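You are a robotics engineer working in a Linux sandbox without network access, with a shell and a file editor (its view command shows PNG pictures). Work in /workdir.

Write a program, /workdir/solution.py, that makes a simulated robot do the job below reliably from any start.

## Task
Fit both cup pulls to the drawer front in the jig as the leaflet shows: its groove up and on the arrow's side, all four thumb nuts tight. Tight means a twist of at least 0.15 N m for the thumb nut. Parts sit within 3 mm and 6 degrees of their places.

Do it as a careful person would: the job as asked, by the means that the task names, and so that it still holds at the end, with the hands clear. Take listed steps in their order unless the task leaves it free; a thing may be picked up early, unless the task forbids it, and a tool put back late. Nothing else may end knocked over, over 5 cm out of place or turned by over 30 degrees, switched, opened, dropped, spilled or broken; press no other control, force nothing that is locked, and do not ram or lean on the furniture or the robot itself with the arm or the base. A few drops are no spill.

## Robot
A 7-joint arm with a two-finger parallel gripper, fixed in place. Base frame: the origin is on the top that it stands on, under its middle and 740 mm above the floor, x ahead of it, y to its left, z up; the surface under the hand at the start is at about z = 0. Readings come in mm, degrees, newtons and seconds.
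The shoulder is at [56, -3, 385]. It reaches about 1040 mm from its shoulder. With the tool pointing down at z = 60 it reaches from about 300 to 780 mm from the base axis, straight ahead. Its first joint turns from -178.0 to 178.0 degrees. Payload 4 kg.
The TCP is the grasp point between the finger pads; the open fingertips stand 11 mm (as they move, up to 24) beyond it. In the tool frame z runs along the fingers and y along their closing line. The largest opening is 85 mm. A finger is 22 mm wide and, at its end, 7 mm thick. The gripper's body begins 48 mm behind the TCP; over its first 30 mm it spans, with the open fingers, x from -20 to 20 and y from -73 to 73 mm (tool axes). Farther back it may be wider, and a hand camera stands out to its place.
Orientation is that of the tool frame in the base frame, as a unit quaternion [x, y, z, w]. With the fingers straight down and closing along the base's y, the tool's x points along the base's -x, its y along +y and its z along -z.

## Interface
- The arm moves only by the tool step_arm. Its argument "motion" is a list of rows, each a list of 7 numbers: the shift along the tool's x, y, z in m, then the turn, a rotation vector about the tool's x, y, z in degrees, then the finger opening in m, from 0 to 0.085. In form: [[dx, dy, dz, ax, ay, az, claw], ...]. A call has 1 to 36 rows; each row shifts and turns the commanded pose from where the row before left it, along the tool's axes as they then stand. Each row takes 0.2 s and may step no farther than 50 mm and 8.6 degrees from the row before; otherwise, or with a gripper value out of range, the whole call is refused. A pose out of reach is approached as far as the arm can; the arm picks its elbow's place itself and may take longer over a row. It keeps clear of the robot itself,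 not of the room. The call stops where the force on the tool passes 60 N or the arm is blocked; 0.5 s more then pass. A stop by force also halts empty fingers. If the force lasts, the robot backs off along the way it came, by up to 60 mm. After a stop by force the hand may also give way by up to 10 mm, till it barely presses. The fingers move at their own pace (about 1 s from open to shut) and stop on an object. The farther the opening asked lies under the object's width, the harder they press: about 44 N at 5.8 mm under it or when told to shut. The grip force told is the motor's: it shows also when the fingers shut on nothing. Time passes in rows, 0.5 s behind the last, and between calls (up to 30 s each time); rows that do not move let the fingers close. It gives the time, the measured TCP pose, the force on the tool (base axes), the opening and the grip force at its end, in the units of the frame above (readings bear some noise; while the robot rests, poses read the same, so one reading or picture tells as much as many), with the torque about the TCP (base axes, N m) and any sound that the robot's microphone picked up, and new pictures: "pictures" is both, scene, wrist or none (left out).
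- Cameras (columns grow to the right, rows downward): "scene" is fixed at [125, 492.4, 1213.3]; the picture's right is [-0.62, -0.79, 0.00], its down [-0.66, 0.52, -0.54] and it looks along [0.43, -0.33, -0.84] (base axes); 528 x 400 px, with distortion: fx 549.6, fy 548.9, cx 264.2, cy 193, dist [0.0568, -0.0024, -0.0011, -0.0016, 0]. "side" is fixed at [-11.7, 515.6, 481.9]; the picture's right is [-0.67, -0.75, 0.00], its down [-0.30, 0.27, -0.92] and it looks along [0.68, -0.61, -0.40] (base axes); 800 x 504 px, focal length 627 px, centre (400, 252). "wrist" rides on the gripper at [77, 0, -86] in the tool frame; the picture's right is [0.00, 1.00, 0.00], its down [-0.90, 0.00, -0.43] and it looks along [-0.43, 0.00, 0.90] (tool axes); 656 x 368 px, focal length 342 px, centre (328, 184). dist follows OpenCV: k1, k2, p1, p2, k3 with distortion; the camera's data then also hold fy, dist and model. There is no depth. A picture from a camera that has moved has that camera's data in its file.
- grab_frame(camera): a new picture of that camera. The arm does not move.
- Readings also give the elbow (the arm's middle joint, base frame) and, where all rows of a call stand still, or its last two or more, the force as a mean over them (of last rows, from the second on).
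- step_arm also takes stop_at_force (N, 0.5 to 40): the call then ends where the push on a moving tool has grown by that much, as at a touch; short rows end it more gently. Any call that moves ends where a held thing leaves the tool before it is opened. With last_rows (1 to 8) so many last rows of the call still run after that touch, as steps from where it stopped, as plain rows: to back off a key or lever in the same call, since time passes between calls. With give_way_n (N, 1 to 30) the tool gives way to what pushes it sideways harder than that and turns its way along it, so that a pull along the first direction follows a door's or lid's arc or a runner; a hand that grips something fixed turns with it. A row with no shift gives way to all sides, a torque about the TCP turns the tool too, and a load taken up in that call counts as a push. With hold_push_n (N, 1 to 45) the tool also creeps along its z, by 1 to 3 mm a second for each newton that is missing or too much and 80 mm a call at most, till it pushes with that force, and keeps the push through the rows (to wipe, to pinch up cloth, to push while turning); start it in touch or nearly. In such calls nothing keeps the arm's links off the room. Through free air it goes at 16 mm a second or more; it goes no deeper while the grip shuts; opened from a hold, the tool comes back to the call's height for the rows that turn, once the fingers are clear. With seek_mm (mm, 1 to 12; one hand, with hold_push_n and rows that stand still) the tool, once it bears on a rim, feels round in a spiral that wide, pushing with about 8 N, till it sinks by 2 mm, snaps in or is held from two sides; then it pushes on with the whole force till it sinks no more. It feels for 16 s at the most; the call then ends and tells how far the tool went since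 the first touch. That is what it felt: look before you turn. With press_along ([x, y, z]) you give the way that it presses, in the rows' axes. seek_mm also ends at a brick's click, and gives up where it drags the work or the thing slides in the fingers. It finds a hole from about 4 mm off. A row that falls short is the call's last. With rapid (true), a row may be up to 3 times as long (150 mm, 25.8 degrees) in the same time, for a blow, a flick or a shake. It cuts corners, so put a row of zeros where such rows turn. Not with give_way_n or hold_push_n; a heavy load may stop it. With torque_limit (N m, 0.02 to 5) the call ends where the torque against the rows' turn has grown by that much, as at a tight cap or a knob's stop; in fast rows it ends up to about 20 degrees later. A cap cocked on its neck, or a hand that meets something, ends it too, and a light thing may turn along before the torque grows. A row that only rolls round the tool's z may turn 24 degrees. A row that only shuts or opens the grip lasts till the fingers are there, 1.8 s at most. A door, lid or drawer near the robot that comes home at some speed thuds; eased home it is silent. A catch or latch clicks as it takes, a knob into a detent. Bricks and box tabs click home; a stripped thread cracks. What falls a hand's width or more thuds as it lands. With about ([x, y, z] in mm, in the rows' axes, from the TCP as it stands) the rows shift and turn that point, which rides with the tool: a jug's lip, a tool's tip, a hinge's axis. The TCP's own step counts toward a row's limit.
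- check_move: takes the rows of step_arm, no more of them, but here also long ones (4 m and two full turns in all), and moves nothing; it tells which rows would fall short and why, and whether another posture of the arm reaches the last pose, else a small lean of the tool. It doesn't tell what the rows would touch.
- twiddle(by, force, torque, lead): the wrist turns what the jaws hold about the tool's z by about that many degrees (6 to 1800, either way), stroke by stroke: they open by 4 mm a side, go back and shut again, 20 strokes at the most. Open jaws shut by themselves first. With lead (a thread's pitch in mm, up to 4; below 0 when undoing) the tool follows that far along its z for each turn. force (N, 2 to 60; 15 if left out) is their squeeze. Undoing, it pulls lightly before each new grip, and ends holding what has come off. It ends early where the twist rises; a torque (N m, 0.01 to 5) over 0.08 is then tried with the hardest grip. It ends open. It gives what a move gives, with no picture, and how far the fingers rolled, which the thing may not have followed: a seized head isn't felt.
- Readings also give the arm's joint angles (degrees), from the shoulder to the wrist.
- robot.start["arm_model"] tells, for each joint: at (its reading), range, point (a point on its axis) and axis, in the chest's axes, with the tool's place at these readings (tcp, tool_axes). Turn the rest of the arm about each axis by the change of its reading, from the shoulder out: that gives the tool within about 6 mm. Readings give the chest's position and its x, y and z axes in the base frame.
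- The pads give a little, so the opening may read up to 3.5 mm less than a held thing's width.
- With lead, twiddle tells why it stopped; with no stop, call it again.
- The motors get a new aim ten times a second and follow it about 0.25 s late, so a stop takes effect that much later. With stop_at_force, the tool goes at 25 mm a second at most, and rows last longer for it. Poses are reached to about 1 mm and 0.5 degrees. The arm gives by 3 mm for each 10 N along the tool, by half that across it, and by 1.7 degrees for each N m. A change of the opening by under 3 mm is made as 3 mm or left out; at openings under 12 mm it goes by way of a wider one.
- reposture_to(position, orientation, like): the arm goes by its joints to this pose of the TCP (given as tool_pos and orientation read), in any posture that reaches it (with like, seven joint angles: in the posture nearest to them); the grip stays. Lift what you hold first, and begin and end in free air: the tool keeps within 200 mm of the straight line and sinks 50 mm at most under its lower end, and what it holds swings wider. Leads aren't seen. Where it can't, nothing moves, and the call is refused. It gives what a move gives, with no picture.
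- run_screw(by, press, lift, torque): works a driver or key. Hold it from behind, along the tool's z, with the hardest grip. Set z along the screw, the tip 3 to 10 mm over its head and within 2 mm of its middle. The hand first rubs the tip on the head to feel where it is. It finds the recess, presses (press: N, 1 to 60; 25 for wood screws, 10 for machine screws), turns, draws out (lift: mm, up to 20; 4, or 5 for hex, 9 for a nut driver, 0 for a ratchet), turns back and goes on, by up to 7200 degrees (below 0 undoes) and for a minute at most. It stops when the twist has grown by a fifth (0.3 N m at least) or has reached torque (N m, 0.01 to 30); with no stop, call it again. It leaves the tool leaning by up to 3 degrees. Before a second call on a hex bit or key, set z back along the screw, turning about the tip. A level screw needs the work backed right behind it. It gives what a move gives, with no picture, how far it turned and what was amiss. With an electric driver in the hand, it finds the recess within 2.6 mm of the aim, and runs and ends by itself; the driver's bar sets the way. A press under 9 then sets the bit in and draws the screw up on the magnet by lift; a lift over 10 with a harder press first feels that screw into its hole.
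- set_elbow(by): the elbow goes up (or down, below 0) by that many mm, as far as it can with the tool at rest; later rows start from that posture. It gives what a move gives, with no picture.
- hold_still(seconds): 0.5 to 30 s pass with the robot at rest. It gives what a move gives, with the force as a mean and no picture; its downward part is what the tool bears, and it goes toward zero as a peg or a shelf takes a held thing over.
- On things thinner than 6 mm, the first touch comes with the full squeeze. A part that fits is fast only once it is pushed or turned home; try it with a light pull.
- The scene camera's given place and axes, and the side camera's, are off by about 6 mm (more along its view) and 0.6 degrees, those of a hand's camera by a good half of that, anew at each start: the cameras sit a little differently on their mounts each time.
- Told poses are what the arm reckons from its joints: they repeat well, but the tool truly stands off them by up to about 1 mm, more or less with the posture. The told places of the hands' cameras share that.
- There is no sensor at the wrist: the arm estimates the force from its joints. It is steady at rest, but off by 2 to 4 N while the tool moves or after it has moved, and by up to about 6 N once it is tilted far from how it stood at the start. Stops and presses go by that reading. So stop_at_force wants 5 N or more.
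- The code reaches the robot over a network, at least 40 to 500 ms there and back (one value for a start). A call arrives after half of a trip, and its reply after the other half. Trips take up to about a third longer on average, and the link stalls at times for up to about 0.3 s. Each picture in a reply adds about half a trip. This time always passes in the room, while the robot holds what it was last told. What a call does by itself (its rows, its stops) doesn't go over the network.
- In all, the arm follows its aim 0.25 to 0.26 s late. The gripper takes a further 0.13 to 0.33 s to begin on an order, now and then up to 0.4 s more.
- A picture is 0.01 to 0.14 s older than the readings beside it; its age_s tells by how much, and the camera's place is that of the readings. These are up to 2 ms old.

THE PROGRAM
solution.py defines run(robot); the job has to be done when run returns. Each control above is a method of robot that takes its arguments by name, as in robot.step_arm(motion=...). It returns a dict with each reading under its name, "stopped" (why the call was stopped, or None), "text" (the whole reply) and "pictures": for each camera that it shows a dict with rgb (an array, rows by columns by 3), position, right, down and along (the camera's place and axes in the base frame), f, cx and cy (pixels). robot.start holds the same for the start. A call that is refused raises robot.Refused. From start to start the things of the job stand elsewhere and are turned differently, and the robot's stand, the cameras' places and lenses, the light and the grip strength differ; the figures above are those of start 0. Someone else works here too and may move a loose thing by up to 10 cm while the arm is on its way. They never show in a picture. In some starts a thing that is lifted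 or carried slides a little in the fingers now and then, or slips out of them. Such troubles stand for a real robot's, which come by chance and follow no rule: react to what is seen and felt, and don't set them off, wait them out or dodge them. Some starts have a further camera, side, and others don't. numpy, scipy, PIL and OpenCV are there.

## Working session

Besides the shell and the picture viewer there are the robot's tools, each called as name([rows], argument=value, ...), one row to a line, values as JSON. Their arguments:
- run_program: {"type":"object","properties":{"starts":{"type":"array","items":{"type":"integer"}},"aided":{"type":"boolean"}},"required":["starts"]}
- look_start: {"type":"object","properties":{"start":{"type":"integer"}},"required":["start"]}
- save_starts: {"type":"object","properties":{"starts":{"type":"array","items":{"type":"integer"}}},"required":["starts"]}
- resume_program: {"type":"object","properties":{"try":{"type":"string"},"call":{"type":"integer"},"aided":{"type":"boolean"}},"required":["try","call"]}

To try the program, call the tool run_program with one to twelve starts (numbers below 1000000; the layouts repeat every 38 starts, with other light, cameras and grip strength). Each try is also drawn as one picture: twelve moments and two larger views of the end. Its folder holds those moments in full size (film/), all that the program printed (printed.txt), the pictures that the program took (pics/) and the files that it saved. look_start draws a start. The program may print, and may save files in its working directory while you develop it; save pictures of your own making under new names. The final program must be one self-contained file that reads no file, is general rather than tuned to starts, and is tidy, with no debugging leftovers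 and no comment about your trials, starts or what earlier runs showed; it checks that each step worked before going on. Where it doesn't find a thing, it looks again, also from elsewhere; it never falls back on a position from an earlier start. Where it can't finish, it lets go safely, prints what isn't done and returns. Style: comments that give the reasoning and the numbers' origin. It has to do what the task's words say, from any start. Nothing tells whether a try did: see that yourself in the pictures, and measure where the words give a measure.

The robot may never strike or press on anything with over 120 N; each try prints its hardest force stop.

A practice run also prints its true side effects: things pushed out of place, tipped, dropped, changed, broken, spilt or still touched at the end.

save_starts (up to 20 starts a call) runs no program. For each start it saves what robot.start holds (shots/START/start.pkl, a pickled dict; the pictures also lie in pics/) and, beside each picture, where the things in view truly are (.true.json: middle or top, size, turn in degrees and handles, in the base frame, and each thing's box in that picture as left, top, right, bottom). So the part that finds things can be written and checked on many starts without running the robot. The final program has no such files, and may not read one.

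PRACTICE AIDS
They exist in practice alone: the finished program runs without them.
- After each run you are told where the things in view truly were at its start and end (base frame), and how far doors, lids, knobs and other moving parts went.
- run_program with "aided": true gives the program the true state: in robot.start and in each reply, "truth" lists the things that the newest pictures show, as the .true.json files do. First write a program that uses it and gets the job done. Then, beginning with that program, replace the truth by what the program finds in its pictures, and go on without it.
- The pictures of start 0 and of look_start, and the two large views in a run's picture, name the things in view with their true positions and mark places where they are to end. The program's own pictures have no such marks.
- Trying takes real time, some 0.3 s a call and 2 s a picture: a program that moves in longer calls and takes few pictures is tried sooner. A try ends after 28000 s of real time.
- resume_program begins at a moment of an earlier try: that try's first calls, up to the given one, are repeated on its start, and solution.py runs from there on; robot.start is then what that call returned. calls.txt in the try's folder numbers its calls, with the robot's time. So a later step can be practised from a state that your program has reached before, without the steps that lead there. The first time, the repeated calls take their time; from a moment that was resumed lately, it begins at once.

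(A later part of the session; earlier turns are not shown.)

run_program(starts=[13,14,15,16,17,18,19,20,21,22,23,33], aided=true)

```text
start 13: the program ran to its end; ended at 341 s after 89 calls; force stops 0; side effects: none; picture: runs/046_start13/film.png
truly, at the start (base frame, mm): drawer front middle [600.0, -143.0, 27.0], turned -180.0 degrees; copper cup pull middle [865.0, -90.0, 41.0], turned -180.0 degrees; copper cup pull middle [865.0, 25.0, 41.0], turned -180.0 degrees; thick washer middle [365.0, -110.0, 19.0], turned -180.0 degrees; thick washer middle [305.0, -110.0, 19.0], turned -180.0 degrees; thick washer middle [365.0, -55.0, 19.0], turned -180.0 degrees; thick washer middle [305.0, -55.0, 19.0], turned -180.0 degrees; thumb nut middle [365.0, 15.0, 16.0], turned 180.0 degrees; thumb nut middle [305.0, 15.0, 16.0], turned 180.0 degrees; thumb nut middle [365.0, 75.0, 16.0], turned 180.0 degrees; thumb nut middle [305.0, 75.0, 16.0], turned 180.0 degrees; pull jig middle [600.0, -40.0, 32.0], turned -180.0 degrees; drawer project board middle [600.0, -20.0, 19.0], turned -180.0 degrees; drawer leaflet middle [611.0, -338.0, 133.0], turned 176.0 degrees
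truly, at the end (base frame, mm): drawer front middle [600.0, -143.0, 27.0], turned -180.0 degrees; copper cup pull middle [675.0, -39.0, 57.0], turned -180.0 degrees; copper cup pull middle [685.0, -85.0, 36.0], turned 175.0 degrees; thick washer middle [365.0, -110.0, 19.0], turned -180.0 degrees; thick washer middle [305.0, -110.0, 19.0], turned -180.0 degrees; thick washer middle [365.0, -55.0, 19.0], turned -180.0 degrees; thick washer middle [305.0, -55.0, 19.0], turned -180.0 degrees; thumb nut middle [365.0, 15.0, 16.0], turned -180.0 degrees; thumb nut middle [305.0, 15.0, 16.0], turned -180.0 degrees; thumb nut middle [365.0, 75.0, 16.0], turned -180.0 degrees; thumb nut middle [305.0, 75.0, 16.0], turned -180.0 degrees; drawer leaflet middle [611.0, -338.0, 133.0], turned 176.0 degrees; pull jig middle [600.0, -40.0, 32.0], turned -180.0 degrees; drawer project board middle [600.0, -20.0, 19.0], turned -180.0 degrees
(DROP pull). (DROP pull). the pull isn't seen where it was. the pull isn't seen where it was. the fingers met something on their way to the pull. the fingers didn't close on the pull as meant. Stopped: 5 tries have failed. Not done: 1 x pull to fit, 1 x drawer front to fit, 4 x washer to fit, 4 x thumb nut to fit, 4 x thumb nut to tighten.

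start 14: the program ran to its end; ended at 351 s after 112 calls; force stops 0; side effects: none; picture: runs/046_start14/film.png
truly, at the start (base frame, mm): drawer front middle [600.0, -143.0, 27.0], turned -180.0 degrees; copper cup pull middle [865.0, -90.0, 41.0], turned -180.0 degrees; copper cup pull middle [865.0, 25.0, 41.0], turned -180.0 degrees; thick washer middle [365.0, -110.0, 19.0], turned -180.0 degrees; thick washer middle [305.0, -110.0, 19.0], turned -180.0 degrees; thick washer middle [365.0, -55.0, 19.0], turned -180.0 degrees; thick washer middle [305.0, -55.0, 19.0], turned -180.0 degrees; thumb nut middle [365.0, 15.0, 16.0], turned 180.0 degrees; thumb nut middle [305.0, 15.0, 16.0], turned 180.0 degrees; thumb nut middle [365.0, 75.0, 16.0], turned 180.0 degrees; thumb nut middle [305.0, 75.0, 16.0], turned 180.0 degrees; drawer leaflet middle [473.0, -364.0, 133.0], turned -162.0 degrees
truly, at the end (base frame, mm): drawer front middle [602.0, -154.0, 27.0], turned 173.0 degrees; copper cup pull middle [675.0, -39.0, 57.0], turned -180.0 degrees; copper cup pull middle [525.0, -40.0, 57.0], turned 179.0 degrees; thick washer middle [365.0, -110.0, 19.0], turned -180.0 degrees; thick washer middle [305.0, -110.0, 19.0], turned -180.0 degrees; thick washer middle [365.0, -55.0, 19.0], turned -180.0 degrees; thick washer middle [305.0, -55.0, 19.0], turned -180.0 degrees; thumb nut middle [365.0, 15.0, 16.0], turned -180.0 degrees; thumb nut middle [305.0, 15.0, 16.0], turned -180.0 degrees; thumb nut middle [365.0, 75.0, 16.0], turned -180.0 degrees; thumb nut middle [305.0, 75.0, 16.0], turned -180.0 degrees; pull jig middle [600.0, -40.0, 32.0], turned -180.0 degrees; drawer project board middle [600.0, -20.0, 19.0],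 turned -180.0 degrees
(DROP pull). (DROP pull). the pull isn't seen where it was. the fingers didn't close on the pull as meant. Done.

start 15: the program ran to its end; ended at 273 s after 97 calls; force stops 0; side effects: none; picture: runs/046_start15/film.png
truly, at the start (base frame, mm): drawer front middle [650.0, -193.0, 27.0], turned -180.0 degrees; copper cup pull middle [915.0, -140.0, 41.0], turned -180.0 degrees; copper cup pull middle [915.0, -25.0, 41.0], turned -180.0 degrees; thick washer middle [415.0, -160.0, 19.0], turned -180.0 degrees; thick washer middle [355.0, -160.0, 19.0], turned -180.0 degrees; thick washer middle [415.0, -105.0, 19.0], turned -180.0 degrees; thick washer middle [355.0, -105.0, 19.0], turned -180.0 degrees; thumb nut middle [415.0, -35.0, 16.0], turned 180.0 degrees; thumb nut middle [355.0, -35.0, 16.0], turned 180.0 degrees; thumb nut middle [415.0, 25.0, 16.0], turned 180.0 degrees; thumb nut middle [337.0, 11.0, 16.0], turned -161.0 degrees; pull jig middle [650.0, -90.0, 32.0], turned -180.0 degrees; drawer project board middle [650.0, -70.0, 19.0], turned -180.0 degrees
truly, at the end (base frame, mm): drawer front middle [650.0, -193.0, 27.0], turned -180.0 degrees; copper cup pull middle [725.0, -90.0, 57.0], turned -180.0 degrees; copper cup pull middle [575.0, -90.0, 57.0], turned 180.0 degrees; thick washer middle [415.0, -160.0, 19.0], turned 180.0 degrees; thick washer middle [355.0, -160.0, 19.0], turned 180.0 degrees; thick washer middle [415.0, -105.0, 19.0], turned 180.0 degrees; thick washer middle [355.0, -105.0, 19.0], turned 180.0 degrees; thumb nut middle [415.0, -35.0, 16.0], turned 180.0 degrees; thumb nut middle [355.0, -35.0, 16.0], turned 180.0 degrees; thumb nut middle [415.0,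 25.0, 16.0], turned 180.0 degrees; thumb nut middle [337.0, 11.0, 16.0], turned -161.0 degrees; pull jig middle [650.0, -90.0, 32.0], turned 180.0 degrees; drawer project board middle [650.0, -70.0, 19.0], turned 180.0 degrees
(DROP pull). (DROP pull). Done.

start 16: the program ran to its end; ended at 306 s after 85 calls; force stops 0; side effects: none; picture: runs/046_start16/film.png
truly, at the start (base frame, mm): drawer front middle [600.0, -143.0, 27.0], turned -180.0 degrees; copper cup pull middle [865.0, -90.0, 41.0], turned -180.0 degrees; copper cup pull middle [865.0, 25.0, 41.0], turned -180.0 degrees; thick washer middle [365.0, -110.0, 19.0], turned -180.0 degrees; thick washer middle [305.0, -110.0, 19.0], turned -180.0 degrees; thick washer middle [365.0, -55.0, 19.0], turned -180.0 degrees; thick washer middle [305.0, -55.0, 19.0], turned -180.0 degrees; thumb nut middle [365.0, 15.0, 16.0], turned 180.0 degrees; thumb nut middle [305.0, 15.0, 16.0], turned 180.0 degrees; thumb nut middle [346.0, 57.0, 16.0], turned -85.0 degrees; thumb nut middle [305.0, 75.0, 16.0], turned 180.0 degrees; pull jig middle [600.0, -40.0, 32.0], turned -180.0 degrees; drawer project board middle [600.0, -20.0, 19.0], turned -180.0 degrees
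truly, at the end (base frame, mm): drawer front middle [600.0, -144.0, 27.0], turned 179.0 degrees; copper cup pull middle [525.0, -40.0, 57.0], turned -179.0 degrees; copper cup pull middle [675.0, -40.0, 57.0], turned 180.0 degrees; thick washer middle [365.0, -110.0, 19.0], turned -180.0 degrees; thick washer middle [305.0, -110.0, 19.0], turned -180.0 degrees; thick washer middle [365.0, -55.0, 19.0], turned -180.0 degrees; thick washer middle [305.0, -55.0, 19.0], turned -180.0 degrees; thumb nut middle [365.0, 15.0, 16.0], turned -180.0 degrees; thumb nut middle [305.0, 15.0, 16.0], turned -180.0 degrees; thumb nut middle [346.0, 57.0, 16.0], turned -85.0 degrees; thumb nut middle [305.0, 75.0, 16.0], turned -180.0 degrees; pull jig middle [600.0, -40.0, 32.0], turned -180.0 degrees; drawer project board middle [600.0, -20.0, 19.0], turned -180.0 degrees
(DROP pull). (DROP pull). Done.

start 17: the program ran to its end; ended at 309 s after 113 calls; force stops 0; side effects: none; picture: runs/046_start17/film.png
truly, at the start (base frame, mm): drawer front middle [650.0, -193.0, 27.0], turned -180.0 degrees; copper cup pull middle [915.0, -140.0, 41.0], turned -180.0 degrees; copper cup pull middle [915.0, -25.0, 41.0], turned -180.0 degrees; thick washer middle [415.0, -160.0, 19.0], turned -180.0 degrees; thick washer middle [355.0, -160.0, 19.0], turned -180.0 degrees; thick washer middle [415.0, -105.0, 19.0], turned -180.0 degrees; thick washer middle [355.0, -105.0, 19.0], turned -180.0 degrees; thumb nut middle [415.0, -35.0, 16.0], turned 180.0 degrees; thumb nut middle [355.0, -35.0, 16.0], turned 180.0 degrees; thumb nut middle [399.0, 36.0, 16.0], turned -154.0 degrees; thumb nut middle [342.0, 23.0, 16.0], turned -19.0 degrees; pull jig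 middle [650.0, -90.0, 32.0], turned -180.0 degrees; drawer project board middle [650.0, -70.0, 19.0], turned -180.0 degrees
truly, at the end (base frame, mm): drawer front middle [650.0, -194.0, 27.0], turned -180.0 degrees; copper cup pull middle [725.0, -90.0, 57.0], turned -180.0 degrees; copper cup pull middle [575.0, -91.0, 57.0], turned 180.0 degrees; thick washer middle [415.0, -160.0, 19.0], turned -180.0 degrees; thick washer middle [355.0, -160.0, 19.0], turned -180.0 degrees; thick washer middle [415.0, -105.0, 19.0], turned -180.0 degrees; thick washer middle [355.0, -105.0, 19.0], turned -180.0 degrees; thumb nut middle [415.0, -35.0, 16.0], turned -180.0 degrees; thumb nut middle [355.0, -35.0, 16.0], turned -180.0 degrees; thumb nut middle [399.0, 36.0, 16.0], turned -154.0 degrees; thumb nut middle [342.0, 23.0, 16.0], turned -19.0 degrees; pull jig middle [650.0, -90.0, 32.0], turned -180.0 degrees; drawer project board middle [650.0, -70.0, 19.0], turned -180.0 degrees
the way to the pull at +75 mm along the jig is barred. (DROP pull). Done.

start 18: the program ran to its end; ended at 227 s after 78 calls; force stops 0; side effects: none; picture: runs/046_start18/film.png
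truly, at the start (base frame, mm): drawer front middle [600.0, -193.0, 27.0], turned -180.0 degrees; copper cup pull middle [865.0, -140.0, 41.0], turned -180.0 degrees; copper cup pull middle [865.0, -25.0, 41.0], turned -180.0 degrees; thick washer middle [365.0, -160.0, 19.0], turned -180.0 degrees; thick washer middle [305.0, -160.0, 19.0], turned -180.0 degrees; thick washer middle [365.0, -105.0, 19.0], turned -180.0 degrees; thick washer middle [305.0, -105.0, 19.0], turned -180.0 degrees; thumb nut middle [365.0, -35.0, 16.0], turned 180.0 degrees; thumb nut middle [305.0, -35.0, 16.0], turned 180.0 degrees; thumb nut middle [365.0, 25.0, 16.0], turned 180.0 degrees; thumb nut middle [303.0, 10.0, 16.0], turned -90.0 degrees
truly, at the end (base frame, mm): drawer front middle [600.0, -198.0, 27.0], turned 178.0 degrees; copper cup pull middle [675.0, -89.0, 57.0], turned 180.0 degrees; copper cup pull middle [525.0, -90.0, 57.0], turned 180.0 degrees; thick washer middle [365.0, -160.0, 19.0], turned 180.0 degrees; thick washer middle [305.0, -160.0, 19.0], turned 180.0 degrees; thick washer middle [365.0, -105.0, 19.0], turned 180.0 degrees; thick washer middle [305.0, -105.0, 19.0], turned 180.0 degrees; thumb nut middle [365.0, -35.0, 16.0], turned 180.0 degrees; thumb nut middle [305.0, -35.0, 16.0], turned 180.0 degrees; thumb nut middle [365.0, 25.0, 16.0], turned 180.0 degrees; thumb nut middle [303.0, 10.0, 16.0], turned -90.0 degrees; pull jig middle [600.0, -90.0, 32.0], turned -180.0 degrees; drawer project board middle [600.0, -70.0, 19.0], turned -180.0 degrees
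(DROP pull). (DROP pull). Done.

start 19: the program ran to its end; ended at 306 s after 102 calls; force stops 0; side effects: none; picture: runs/046_start19/film.png
truly, at the start (base frame, mm): drawer front middle [650.0, -43.0, 27.0], turned -180.0 degrees; copper cup pull middle [915.0, 10.0, 41.0], turned -180.0 degrees; copper cup pull middle [915.0, 125.0, 41.0], turned -180.0 degrees; thick washer middle [415.0, -10.0, 19.0], turned -180.0 degrees; thick washer middle [355.0, -10.0, 19.0], turned -180.0 degrees; thick washer middle [415.0, 45.0, 19.0], turned -180.0 degrees; thick washer middle [355.0, 45.0, 19.0], turned -180.0 degrees; thumb nut middle [415.0, 115.0, 16.0], turned 180.0 degrees; thumb nut middle [355.0, 115.0, 16.0], turned 180.0 degrees; thumb nut middle [415.0, 175.0, 16.0], turned 180.0 degrees; thumb nut middle [355.0, 175.0, 16.0], turned 180.0 degrees; drawer leaflet middle [587.0, -238.0, 133.0], turned -170.0 degrees; pull jig middle [650.0, 60.0, 32.0], turned -180.0 degrees; drawer project board middle [650.0, 80.0, 19.0], turned -180.0 degrees
truly, at the end (base frame, mm): drawer front middle [650.0, -43.0, 27.0], turned 180.0 degrees; copper cup pull middle [576.0, 60.0, 57.0], turned 180.0 degrees; copper cup pull middle [725.0, 60.0, 57.0], turned 180.0 degrees; thick washer middle [415.0, -10.0, 19.0], turned -180.0 degrees; thick washer middle [355.0, -10.0, 19.0], turned 180.0 degrees; thick washer middle [415.0, 45.0, 19.0], turned 180.0 degrees; thick washer middle [355.0, 45.0, 19.0], turned -180.0 degrees; thumb nut middle [415.0, 115.0, 16.0], turned 180.0 degrees; thumb nut middle [355.0, 115.0, 16.0], turned 180.0 degrees; thumb nut middle [415.0, 175.0, 16.0], turned 180.0 degrees; thumb nut middle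 [355.0, 175.0, 16.0], turned 180.0 degrees; pull jig middle [650.0, 60.0, 32.0], turned -180.0 degrees; drawer project board middle [650.0, 80.0, 19.0], turned -180.0 degrees
(DROP pull). the pull isn't seen where it was. (DROP pull). Done.

start 20: the program ran to its end; ended at 254 s after 94 calls; force stops 0; side effects: none; picture: runs/046_start20/film.png
truly, at the start (base frame, mm): drawer front middle [600.0, -143.0, 27.0], turned -180.0 degrees; copper cup pull middle [865.0, -90.0, 41.0], turned -180.0 degrees; copper cup pull middle [865.0, 25.0, 41.0], turned -180.0 degrees; thick washer middle [365.0, -110.0, 19.0], turned -180.0 degrees; thick washer middle [305.0, -110.0, 19.0], turned -180.0 degrees; thick washer middle [365.0, -55.0, 19.0], turned -180.0 degrees; thick washer middle [305.0, -55.0, 19.0], turned -180.0 degrees; thumb nut middle [365.0, 15.0, 16.0], turned 180.0 degrees; thumb nut middle [305.0, 15.0, 16.0], turned 180.0 degrees; thumb nut middle [365.0, 75.0, 16.0], turned 180.0 degrees; thumb nut middle [305.0, 75.0, 16.0], turned 180.0 degrees; drawer leaflet middle [677.0, -368.0, 133.0], turned -165.0 degrees
truly, at the end (base frame, mm): drawer front middle [600.0, -143.0, 27.0], turned 180.0 degrees; copper cup pull middle [675.0, -40.0, 57.0], turned 180.0 degrees; copper cup pull middle [526.0, -40.0, 57.0], turned 180.0 degrees; thick washer middle [365.0, -110.0, 19.0], turned 180.0 degrees; thick washer middle [305.0, -110.0, 19.0], turned 180.0 degrees; thick washer middle [365.0, -55.0, 19.0], turned 180.0 degrees; thick washer middle [305.0, -55.0, 19.0], turned 180.0 degrees; thumb nut middle [365.0, 15.0, 16.0], turned 180.0 degrees; thumb nut middle [305.0, 15.0, 16.0], turned 180.0 degrees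; thumb nut middle [365.0, 75.0, 16.0], turned 180.0 degrees; thumb nut middle [305.0, 75.0, 16.0], turned 180.0 degrees; pull jig middle [600.0, -40.0, 32.0], turned 180.0 degrees; drawer project board middle [600.0, -20.0, 19.0], turned 180.0 degrees
(DROP pull). (DROP pull). Done.

start 21: the program ran to its end; ended at 223 s after 76 calls; force stops 0; side effects: none; picture: runs/046_start21/film.png
truly, at the start (base frame, mm): drawer front middle [600.0, -193.0, 27.0], turned -180.0 degrees; copper cup pull middle [865.0, -140.0, 41.0], turned -180.0 degrees; copper cup pull middle [865.0, -25.0, 41.0], turned -180.0 degrees; thick washer middle [365.0, -160.0, 19.0], turned -180.0 degrees; thick washer middle [305.0, -160.0, 19.0], turned -180.0 degrees; thick washer middle [365.0, -105.0, 19.0], turned -180.0 degrees; thick washer middle [305.0, -105.0, 19.0], turned -180.0 degrees; thumb nut middle [365.0, -35.0, 16.0], turned 180.0 degrees; thumb nut middle [305.0, -35.0, 16.0], turned 180.0 degrees; thumb nut middle [365.0, 25.0, 16.0], turned 180.0 degrees; thumb nut middle [300.0, 14.0, 16.0], turned 81.0 degrees; drawer leaflet middle [568.0, -390.0, 133.0], turned -175.0 degrees; pull jig middle [600.0, -90.0, 32.0], turned -180.0 degrees; drawer project board middle [600.0, -70.0, 19.0], turned -180.0 degrees
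truly, at the end (base frame, mm): drawer front middle [599.0, -197.0, 27.0], turned 179.0 degrees; copper cup pull middle [676.0, -90.0, 57.0], turned -180.0 degrees; copper cup pull middle [526.0, -91.0, 57.0], turned -180.0 degrees; thick washer middle [365.0, -160.0, 19.0], turned -180.0 degrees; thick washer middle [305.0, -160.0, 19.0], turned -180.0 degrees; thick washer middle [365.0, -105.0, 19.0], turned -180.0 degrees; thick washer middle [305.0, -105.0, 19.0], turned -180.0 degrees; thumb nut middle [365.0, -35.0, 16.0], turned -180.0 degrees; thumb nut middle [305.0, -35.0, 16.0], turned -180.0 degrees; thumb nut middle [365.0, 25.0, 16.0], turned -180.0 degrees; thumb nut middle [300.0, 14.0, 16.0], turned 81.0 degrees; pull jig middle [600.0, -90.0, 32.0], turned -180.0 degrees; drawer project board middle [600.0, -70.0, 19.0], turned -180.0 degrees
(DROP pull). (DROP pull). Done.

start 22: the program ran to its end; ended at 548 s after 132 calls; force stops 0; side effects: none; picture: runs/046_start22/film.png
truly, at the start (base frame, mm): drawer front middle [650.0, -143.0, 27.0], turned -180.0 degrees; copper cup pull middle [915.0, -90.0, 41.0], turned -180.0 degrees; copper cup pull middle [915.0, 25.0, 41.0], turned -180.0 degrees; thick washer middle [415.0, -110.0, 19.0], turned -180.0 degrees; thick washer middle [355.0, -110.0, 19.0], turned -180.0 degrees; thick washer middle [415.0, -55.0, 19.0], turned -180.0 degrees; thick washer middle [355.0, -55.0, 19.0], turned -180.0 degrees; thumb nut middle [415.0, 15.0, 16.0], turned 180.0 degrees; thumb nut middle [355.0, 15.0, 16.0], turned 180.0 degrees; thumb nut middle [415.0, 75.0, 16.0], turned 180.0 degrees; thumb nut middle [355.0, 75.0, 16.0], turned 180.0 degrees; pull jig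 middle [650.0, -40.0, 32.0], turned -180.0 degrees; drawer project board middle [650.0, -20.0, 19.0], turned -180.0 degrees
truly, at the end (base frame, mm): drawer front middle [650.0, -143.0, 27.0], turned 180.0 degrees; copper cup pull middle [725.0, -40.0, 57.0], turned -180.0 degrees; copper cup pull middle [576.0, -40.0, 57.0], turned 180.0 degrees; thick washer middle [415.0, -110.0, 19.0], turned 180.0 degrees; thick washer middle [355.0, -110.0, 19.0], turned 180.0 degrees; thick washer middle [415.0, -55.0, 19.0], turned 180.0 degrees; thick washer middle [355.0, -55.0, 19.0], turned 180.0 degrees; thumb nut middle [415.0, 15.0, 16.0], turned 180.0 degrees; thumb nut middle [355.0, 15.0, 16.0], turned 180.0 degrees; thumb nut middle [415.0, 75.0, 16.0], turned 180.0 degrees; thumb nut middle [355.0, 75.0, 16.0], turned 180.0 degrees; pull jig middle [650.0, -40.0, 32.0], turned 180.0 degrees; drawer project board middle [650.0, -20.0, 19.0], turned 180.0 degrees
(DROP pull). (DROP pull). the pull isn't seen where it was. the fingers didn't close on the pull as meant. Done.

start 23: the program ran to its end; ended at 408 s after 123 calls; force stops 0; side effects: none; picture: runs/046_start23/film.png
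truly, at the start (base frame, mm): drawer front middle [650.0, -193.0, 27.0], turned -180.0 degrees; copper cup pull middle [915.0, -140.0, 41.0], turned -180.0 degrees; copper cup pull middle [915.0, -25.0, 41.0], turned -180.0 degrees; thick washer middle [415.0, -160.0, 19.0], turned -180.0 degrees; thick washer middle [355.0, -160.0, 19.0], turned -180.0 degrees; thick washer middle [415.0, -105.0, 19.0], turned -180.0 degrees; thick washer middle [355.0, -105.0, 19.0], turned -180.0 degrees; thumb nut middle [415.0, -35.0, 16.0], turned 180.0 degrees; thumb nut middle [355.0, -35.0, 16.0], turned 180.0 degrees; thumb nut middle [428.0, 37.0, 16.0], turned 158.0 degrees; thumb nut middle [355.0, 25.0, 16.0], turned 180.0 degrees; drawer leaflet middle [728.0, -396.0, 133.0], turned -168.0 degrees
truly, at the end (base frame, mm): drawer front middle [650.0, -196.0, 27.0], turned 179.0 degrees; copper cup pull middle [725.0, -90.0, 57.0], turned -180.0 degrees; copper cup pull middle [576.0, -90.0, 57.0], turned -180.0 degrees; thick washer middle [415.0, -160.0, 19.0], turned 180.0 degrees; thick washer middle [355.0, -160.0, 19.0], turned 180.0 degrees; thick washer middle [415.0, -105.0, 19.0], turned 180.0 degrees; thick washer middle [355.0, -105.0, 19.0], turned 180.0 degrees; thumb nut middle [415.0, -35.0, 16.0], turned 180.0 degrees; thumb nut middle [355.0, -35.0, 16.0], turned 180.0 degrees; thumb nut middle [428.0, 37.0, 16.0], turned 158.0 degrees; thumb nut middle [355.0, 25.0, 16.0], turned 180.0 degrees; pull jig middle [650.0, -90.0, 32.0], turned 180.0 degrees; drawer project board middle [650.0, -70.0, 19.0], turned 180.0 degrees
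(DROP pull). (DROP pull). the pull isn't seen where it was. the fingers didn't close on the pull as meant. Done.

start 33: the program ran to its end; ended at 271 s after 80 calls; force stops 0; side effects: none; picture: runs/046_start33/film.png
truly, at the start (base frame, mm): drawer front middle [600.0, -143.0, 27.0], turned -180.0 degrees; copper cup pull middle [865.0, -90.0, 41.0], turned -180.0 degrees; copper cup pull middle [865.0, 25.0, 41.0], turned -180.0 degrees; thick washer middle [365.0, -110.0, 19.0], turned -180.0 degrees; thick washer middle [305.0, -110.0, 19.0], turned -180.0 degrees; thick washer middle [365.0, -55.0, 19.0], turned -180.0 degrees; thick washer middle [305.0, -55.0, 19.0], turned -180.0 degrees; thumb nut middle [365.0, 15.0, 16.0], turned 180.0 degrees; thumb nut middle [305.0, 15.0, 16.0], turned 180.0 degrees; thumb nut middle [365.0, 75.0, 16.0], turned 180.0 degrees; thumb nut middle [321.0, 93.0, 16.0], turned -119.0 degrees; drawer leaflet middle [517.0, -365.0, 133.0], turned -165.0 degrees; pull jig middle [600.0, -40.0, 32.0], turned -180.0 degrees; drawer project board middle [600.0, -20.0, 19.0], turned -180.0 degrees
truly, at the end (base frame, mm): drawer front middle [600.0, -143.0, 27.0], turned -180.0 degrees; copper cup pull middle [675.0, -40.0, 57.0], turned 180.0 degrees; copper cup pull middle [525.0, -39.0, 57.0], turned 180.0 degrees; thick washer middle [365.0, -110.0, 19.0], turned 180.0 degrees; thick washer middle [305.0, -110.0, 19.0], turned 180.0 degrees; thick washer middle [365.0, -55.0, 19.0], turned 180.0 degrees; thick washer middle [305.0, -55.0, 19.0], turned -180.0 degrees; thumb nut middle [365.0, 15.0, 16.0], turned 180.0 degrees; thumb nut middle [305.0, 15.0, 16.0], turned 180.0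 degrees; thumb nut middle [365.0, 75.0, 16.0], turned 180.0 degrees; thumb nut middle [321.0, 93.0, 16.0], turned -119.0 degrees; pull jig middle [600.0, -40.0, 32.0], turned 180.0 degrees; drawer project board middle [600.0, -20.0, 19.0], turned -180.0 degrees
(DROP pull). (DROP pull). Done.
```

```bash
cd /workdir/dev; ls; cat mk.sh; wc -l p*.py; ls ../runs | tail -20
```

```text
a1.py
a2.py
a3.py
a4.py
a5.py
a6.py
a7.py
a8.py
b1.py
b2.py
base.py
c1.py
c2.py
c3.py
c4.py
cal.pkl
cal.py
cl.py
cl2.py
d1.py
d2.py
d3.py
d4.py
data.py
dd.py
e1.py
e2.py
e3.py
ed.py
ed1.py
gv.py
h1.py
h2.py
h3.py
h4.py
h5.py
h6.py
hard1.pkl
hard2.pkl
hs.py
hue.py
hue2.py
jl.py
lastv.py
lib.py
mc.py
mc2.py
mc3.py
mc4.py
mk.sh
mkres.py
mont.py
mv.py
nr.py
nr2.py
nuts.pkl
old
oor.py
ortho.py
p1_geom.py
p2_vision.py
p3_parts.py
p4_find.py
p5_arm.py
p6_kinds.py
p7_bench.py
p8_job.py
pl.py
ps2.py
ps3.py
pset.py
rb.py
rp.py
show.py
sk.py
sl.py
sl2.py
st.py
st2.py
st3.py
st4.py
t1.py
t10.py
t11.py
t12.py
t13.py
t2.py
t20.py
t21.py
t22.py
t23.py
t24.py
t25.py
t26.py
t27.py
t3.py
t4.py
t5.py
t6.py
t7.py
t8.py
t9.py
tw.py
tw2.py
tw3.py
tw4.py
u1.py
u2.py
u3.py
u4.py
v1.py
w2.py
ws.py
x1.py
x10.py
x11.py
x12.py
x13.py
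x14.py
x15.py
x2.py
x3.py
x4.py
x5.py
x6.py
x7.py
x8.py
x9.py
xh.py
xl.py
#!/bin/bash
# usage: mk.sh experiment.py  -> solution.py = parts + experiment
cd /workdir/dev; cat p[0-9]*_*.py $@ > ../solution.py; python -m py_compile ../solution.py
   118 p1_geom.py
   299 p2_vision.py
   127 p3_parts.py
   222 p4_find.py
   165 p5_arm.py
   464 p6_kinds.py
   287 p7_bench.py
   336 p8_job.py
    20 pl.py
    30 ps2.py
    15 ps3.py
    17 pset.py
  2100 total
044_start11
044_start12
044_start3
044_start5
044_start7
044_start8
044_start9
045_start3
046_start13
046_start14
046_start15
046_start16
046_start17
046_start18
046_start19
046_start20
046_start21
046_start22
046_start23
046_start33
```

```bash
cd /workdir/runs; ls 046_start13; cat 046_start13/printed.txt | tail -40; wc 046_start13/trace.txt
```

```text
calls.txt
film
film.png
log.pkl
pics
printed.txt
solution.py
trace.txt
(DROP pull). (DROP pull). the pull isn't seen where it was. the pull isn't seen where it was. the fingers met something on their way to the pull. the fingers didn't close on the pull as meant. Stopped: 5 tries have failed. Not done: 1 x pull to fit, 1 x drawer front to fit, 4 x washer to fit, 4 x thumb nut to fit, 4 x thumb nut to tighten.   32  314 1695 046_start13/trace.txt
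```

```bash
cd /workdir/runs; cat 046_start13/trace.txt; cat 046_start13/calls.txt | tail -5; ls 046_start13/pics | tail -30
```

```text
#9 jig (599.4 -40.0 -0.2|-0.1 0.0 -0.0) mount (2.1 -2.7 3.6|-0.1 -0.3 0.2)
#13 survey [2, 2, 4, 4] 3
#15 measure pull (864.5 -90.1 39.0|-0.1 0.3 -0.3) true 865 -90 41 y-180 t0
#19  took lean 20 roll -6 w 41.4 cost 0
#24 SETBACK a move fell short (DROP pull)
#28 jig (599.4 -40.0 -0.2|-0.1 0.0 -0.0)
#30 measure pull (675.5 -78.6 44.2|-2.3 3.4 58.0) true 676 -81 45 y178 t59
#34  took lean 38 roll 84 w 68.4 cost 40
#39  seat (-0.1 0.1 0.2|-0.0 0.0 0.0)
#42  in (0.4 -0.2 1.1|0.4 0.0 -0.2)
#47 measure pull (674.8 -40.4 54.4|0.1 0.6 -0.4) true 676 -40 57 y-180 t0
#47  sits True (0.4 -0.4 0.2|0.1 0.6 -0.4)
#49 measure pull (864.7 24.8 38.4|-0.1 -0.1 -0.2) true 865 25 41 y180 t0
#53  took lean 15 roll 2 w 41.4 cost 0
#56 SETBACK a move fell short (DROP pull)
#59 jig (599.4 -40.0 -0.2|-0.1 0.0 -0.0)
#61 measure pull (685.6 -90.9 42.3|176.9 -6.4 -121.3) true 686 -85 36 y175 t141
#61  plan ('park', '(-0.0 112.0 33.0|180.0 0.0 -90.0)')
#62 SETBACK the pull isn't seen where it was
#65 jig (599.4 -40.0 -0.2|-0.1 0.0 -0.0)
#68 measure pull (680.9 -83.9 50.7|-3.8 8.2 149.0) true 686 -85 36 y175 t141
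#68  plan ('park', '(110.0 112.0 32.0|0.0 0.0 113.0)')
#69 SETBACK the pull isn't seen where it was
#72 jig (599.4 -40.0 -0.2|-0.1 0.0 -0.0)
#74 measure pull (685.8 -87.8 46.3|0.1 -0.2 125.7) true 686 -85 36 y175 t141
#74  plan ('park', '(-0.0 112.0 31.5|0.0 0.0 48.0)')
#77 SETBACK the fingers met something on their way to the pull
#80 jig (599.4 -40.0 -0.2|-0.1 0.0 -0.0)
#82 measure pull (686.0 -88.5 48.8|0.3 -1.0 129.7) true 686 -85 36 y175 t141
#82  plan ('park', '(-0.0 112.0 31.5|0.0 0.0 48.0)')
#87 SETBACK the fingers didn't close on the pull as meant
#87 SETBACK 5 tries have failed
85 331.9 s step_arm
86 333.7 s step_arm
87 335.3 s step_arm
88 336.4 s step_arm
89 341.1 s step_arm
090_wrist.json
090_wrist.png
091_wrist.json
091_wrist.png
092_wrist.json
092_wrist.png
094_wrist.json
094_wrist.png
095_wrist.json
095_wrist.png
098_wrist.json
098_wrist.png
099_wrist.json
099_wrist.png
100_wrist.json
100_wrist.png
101_wrist.json
101_wrist.png
103_wrist.json
103_wrist.png
108_wrist.json
108_wrist.png
109_wrist.json
109_wrist.png
110_wrist.json
110_wrist.png
111_wrist.json
111_wrist.png
113_wrist.json
113_wrist.png
```

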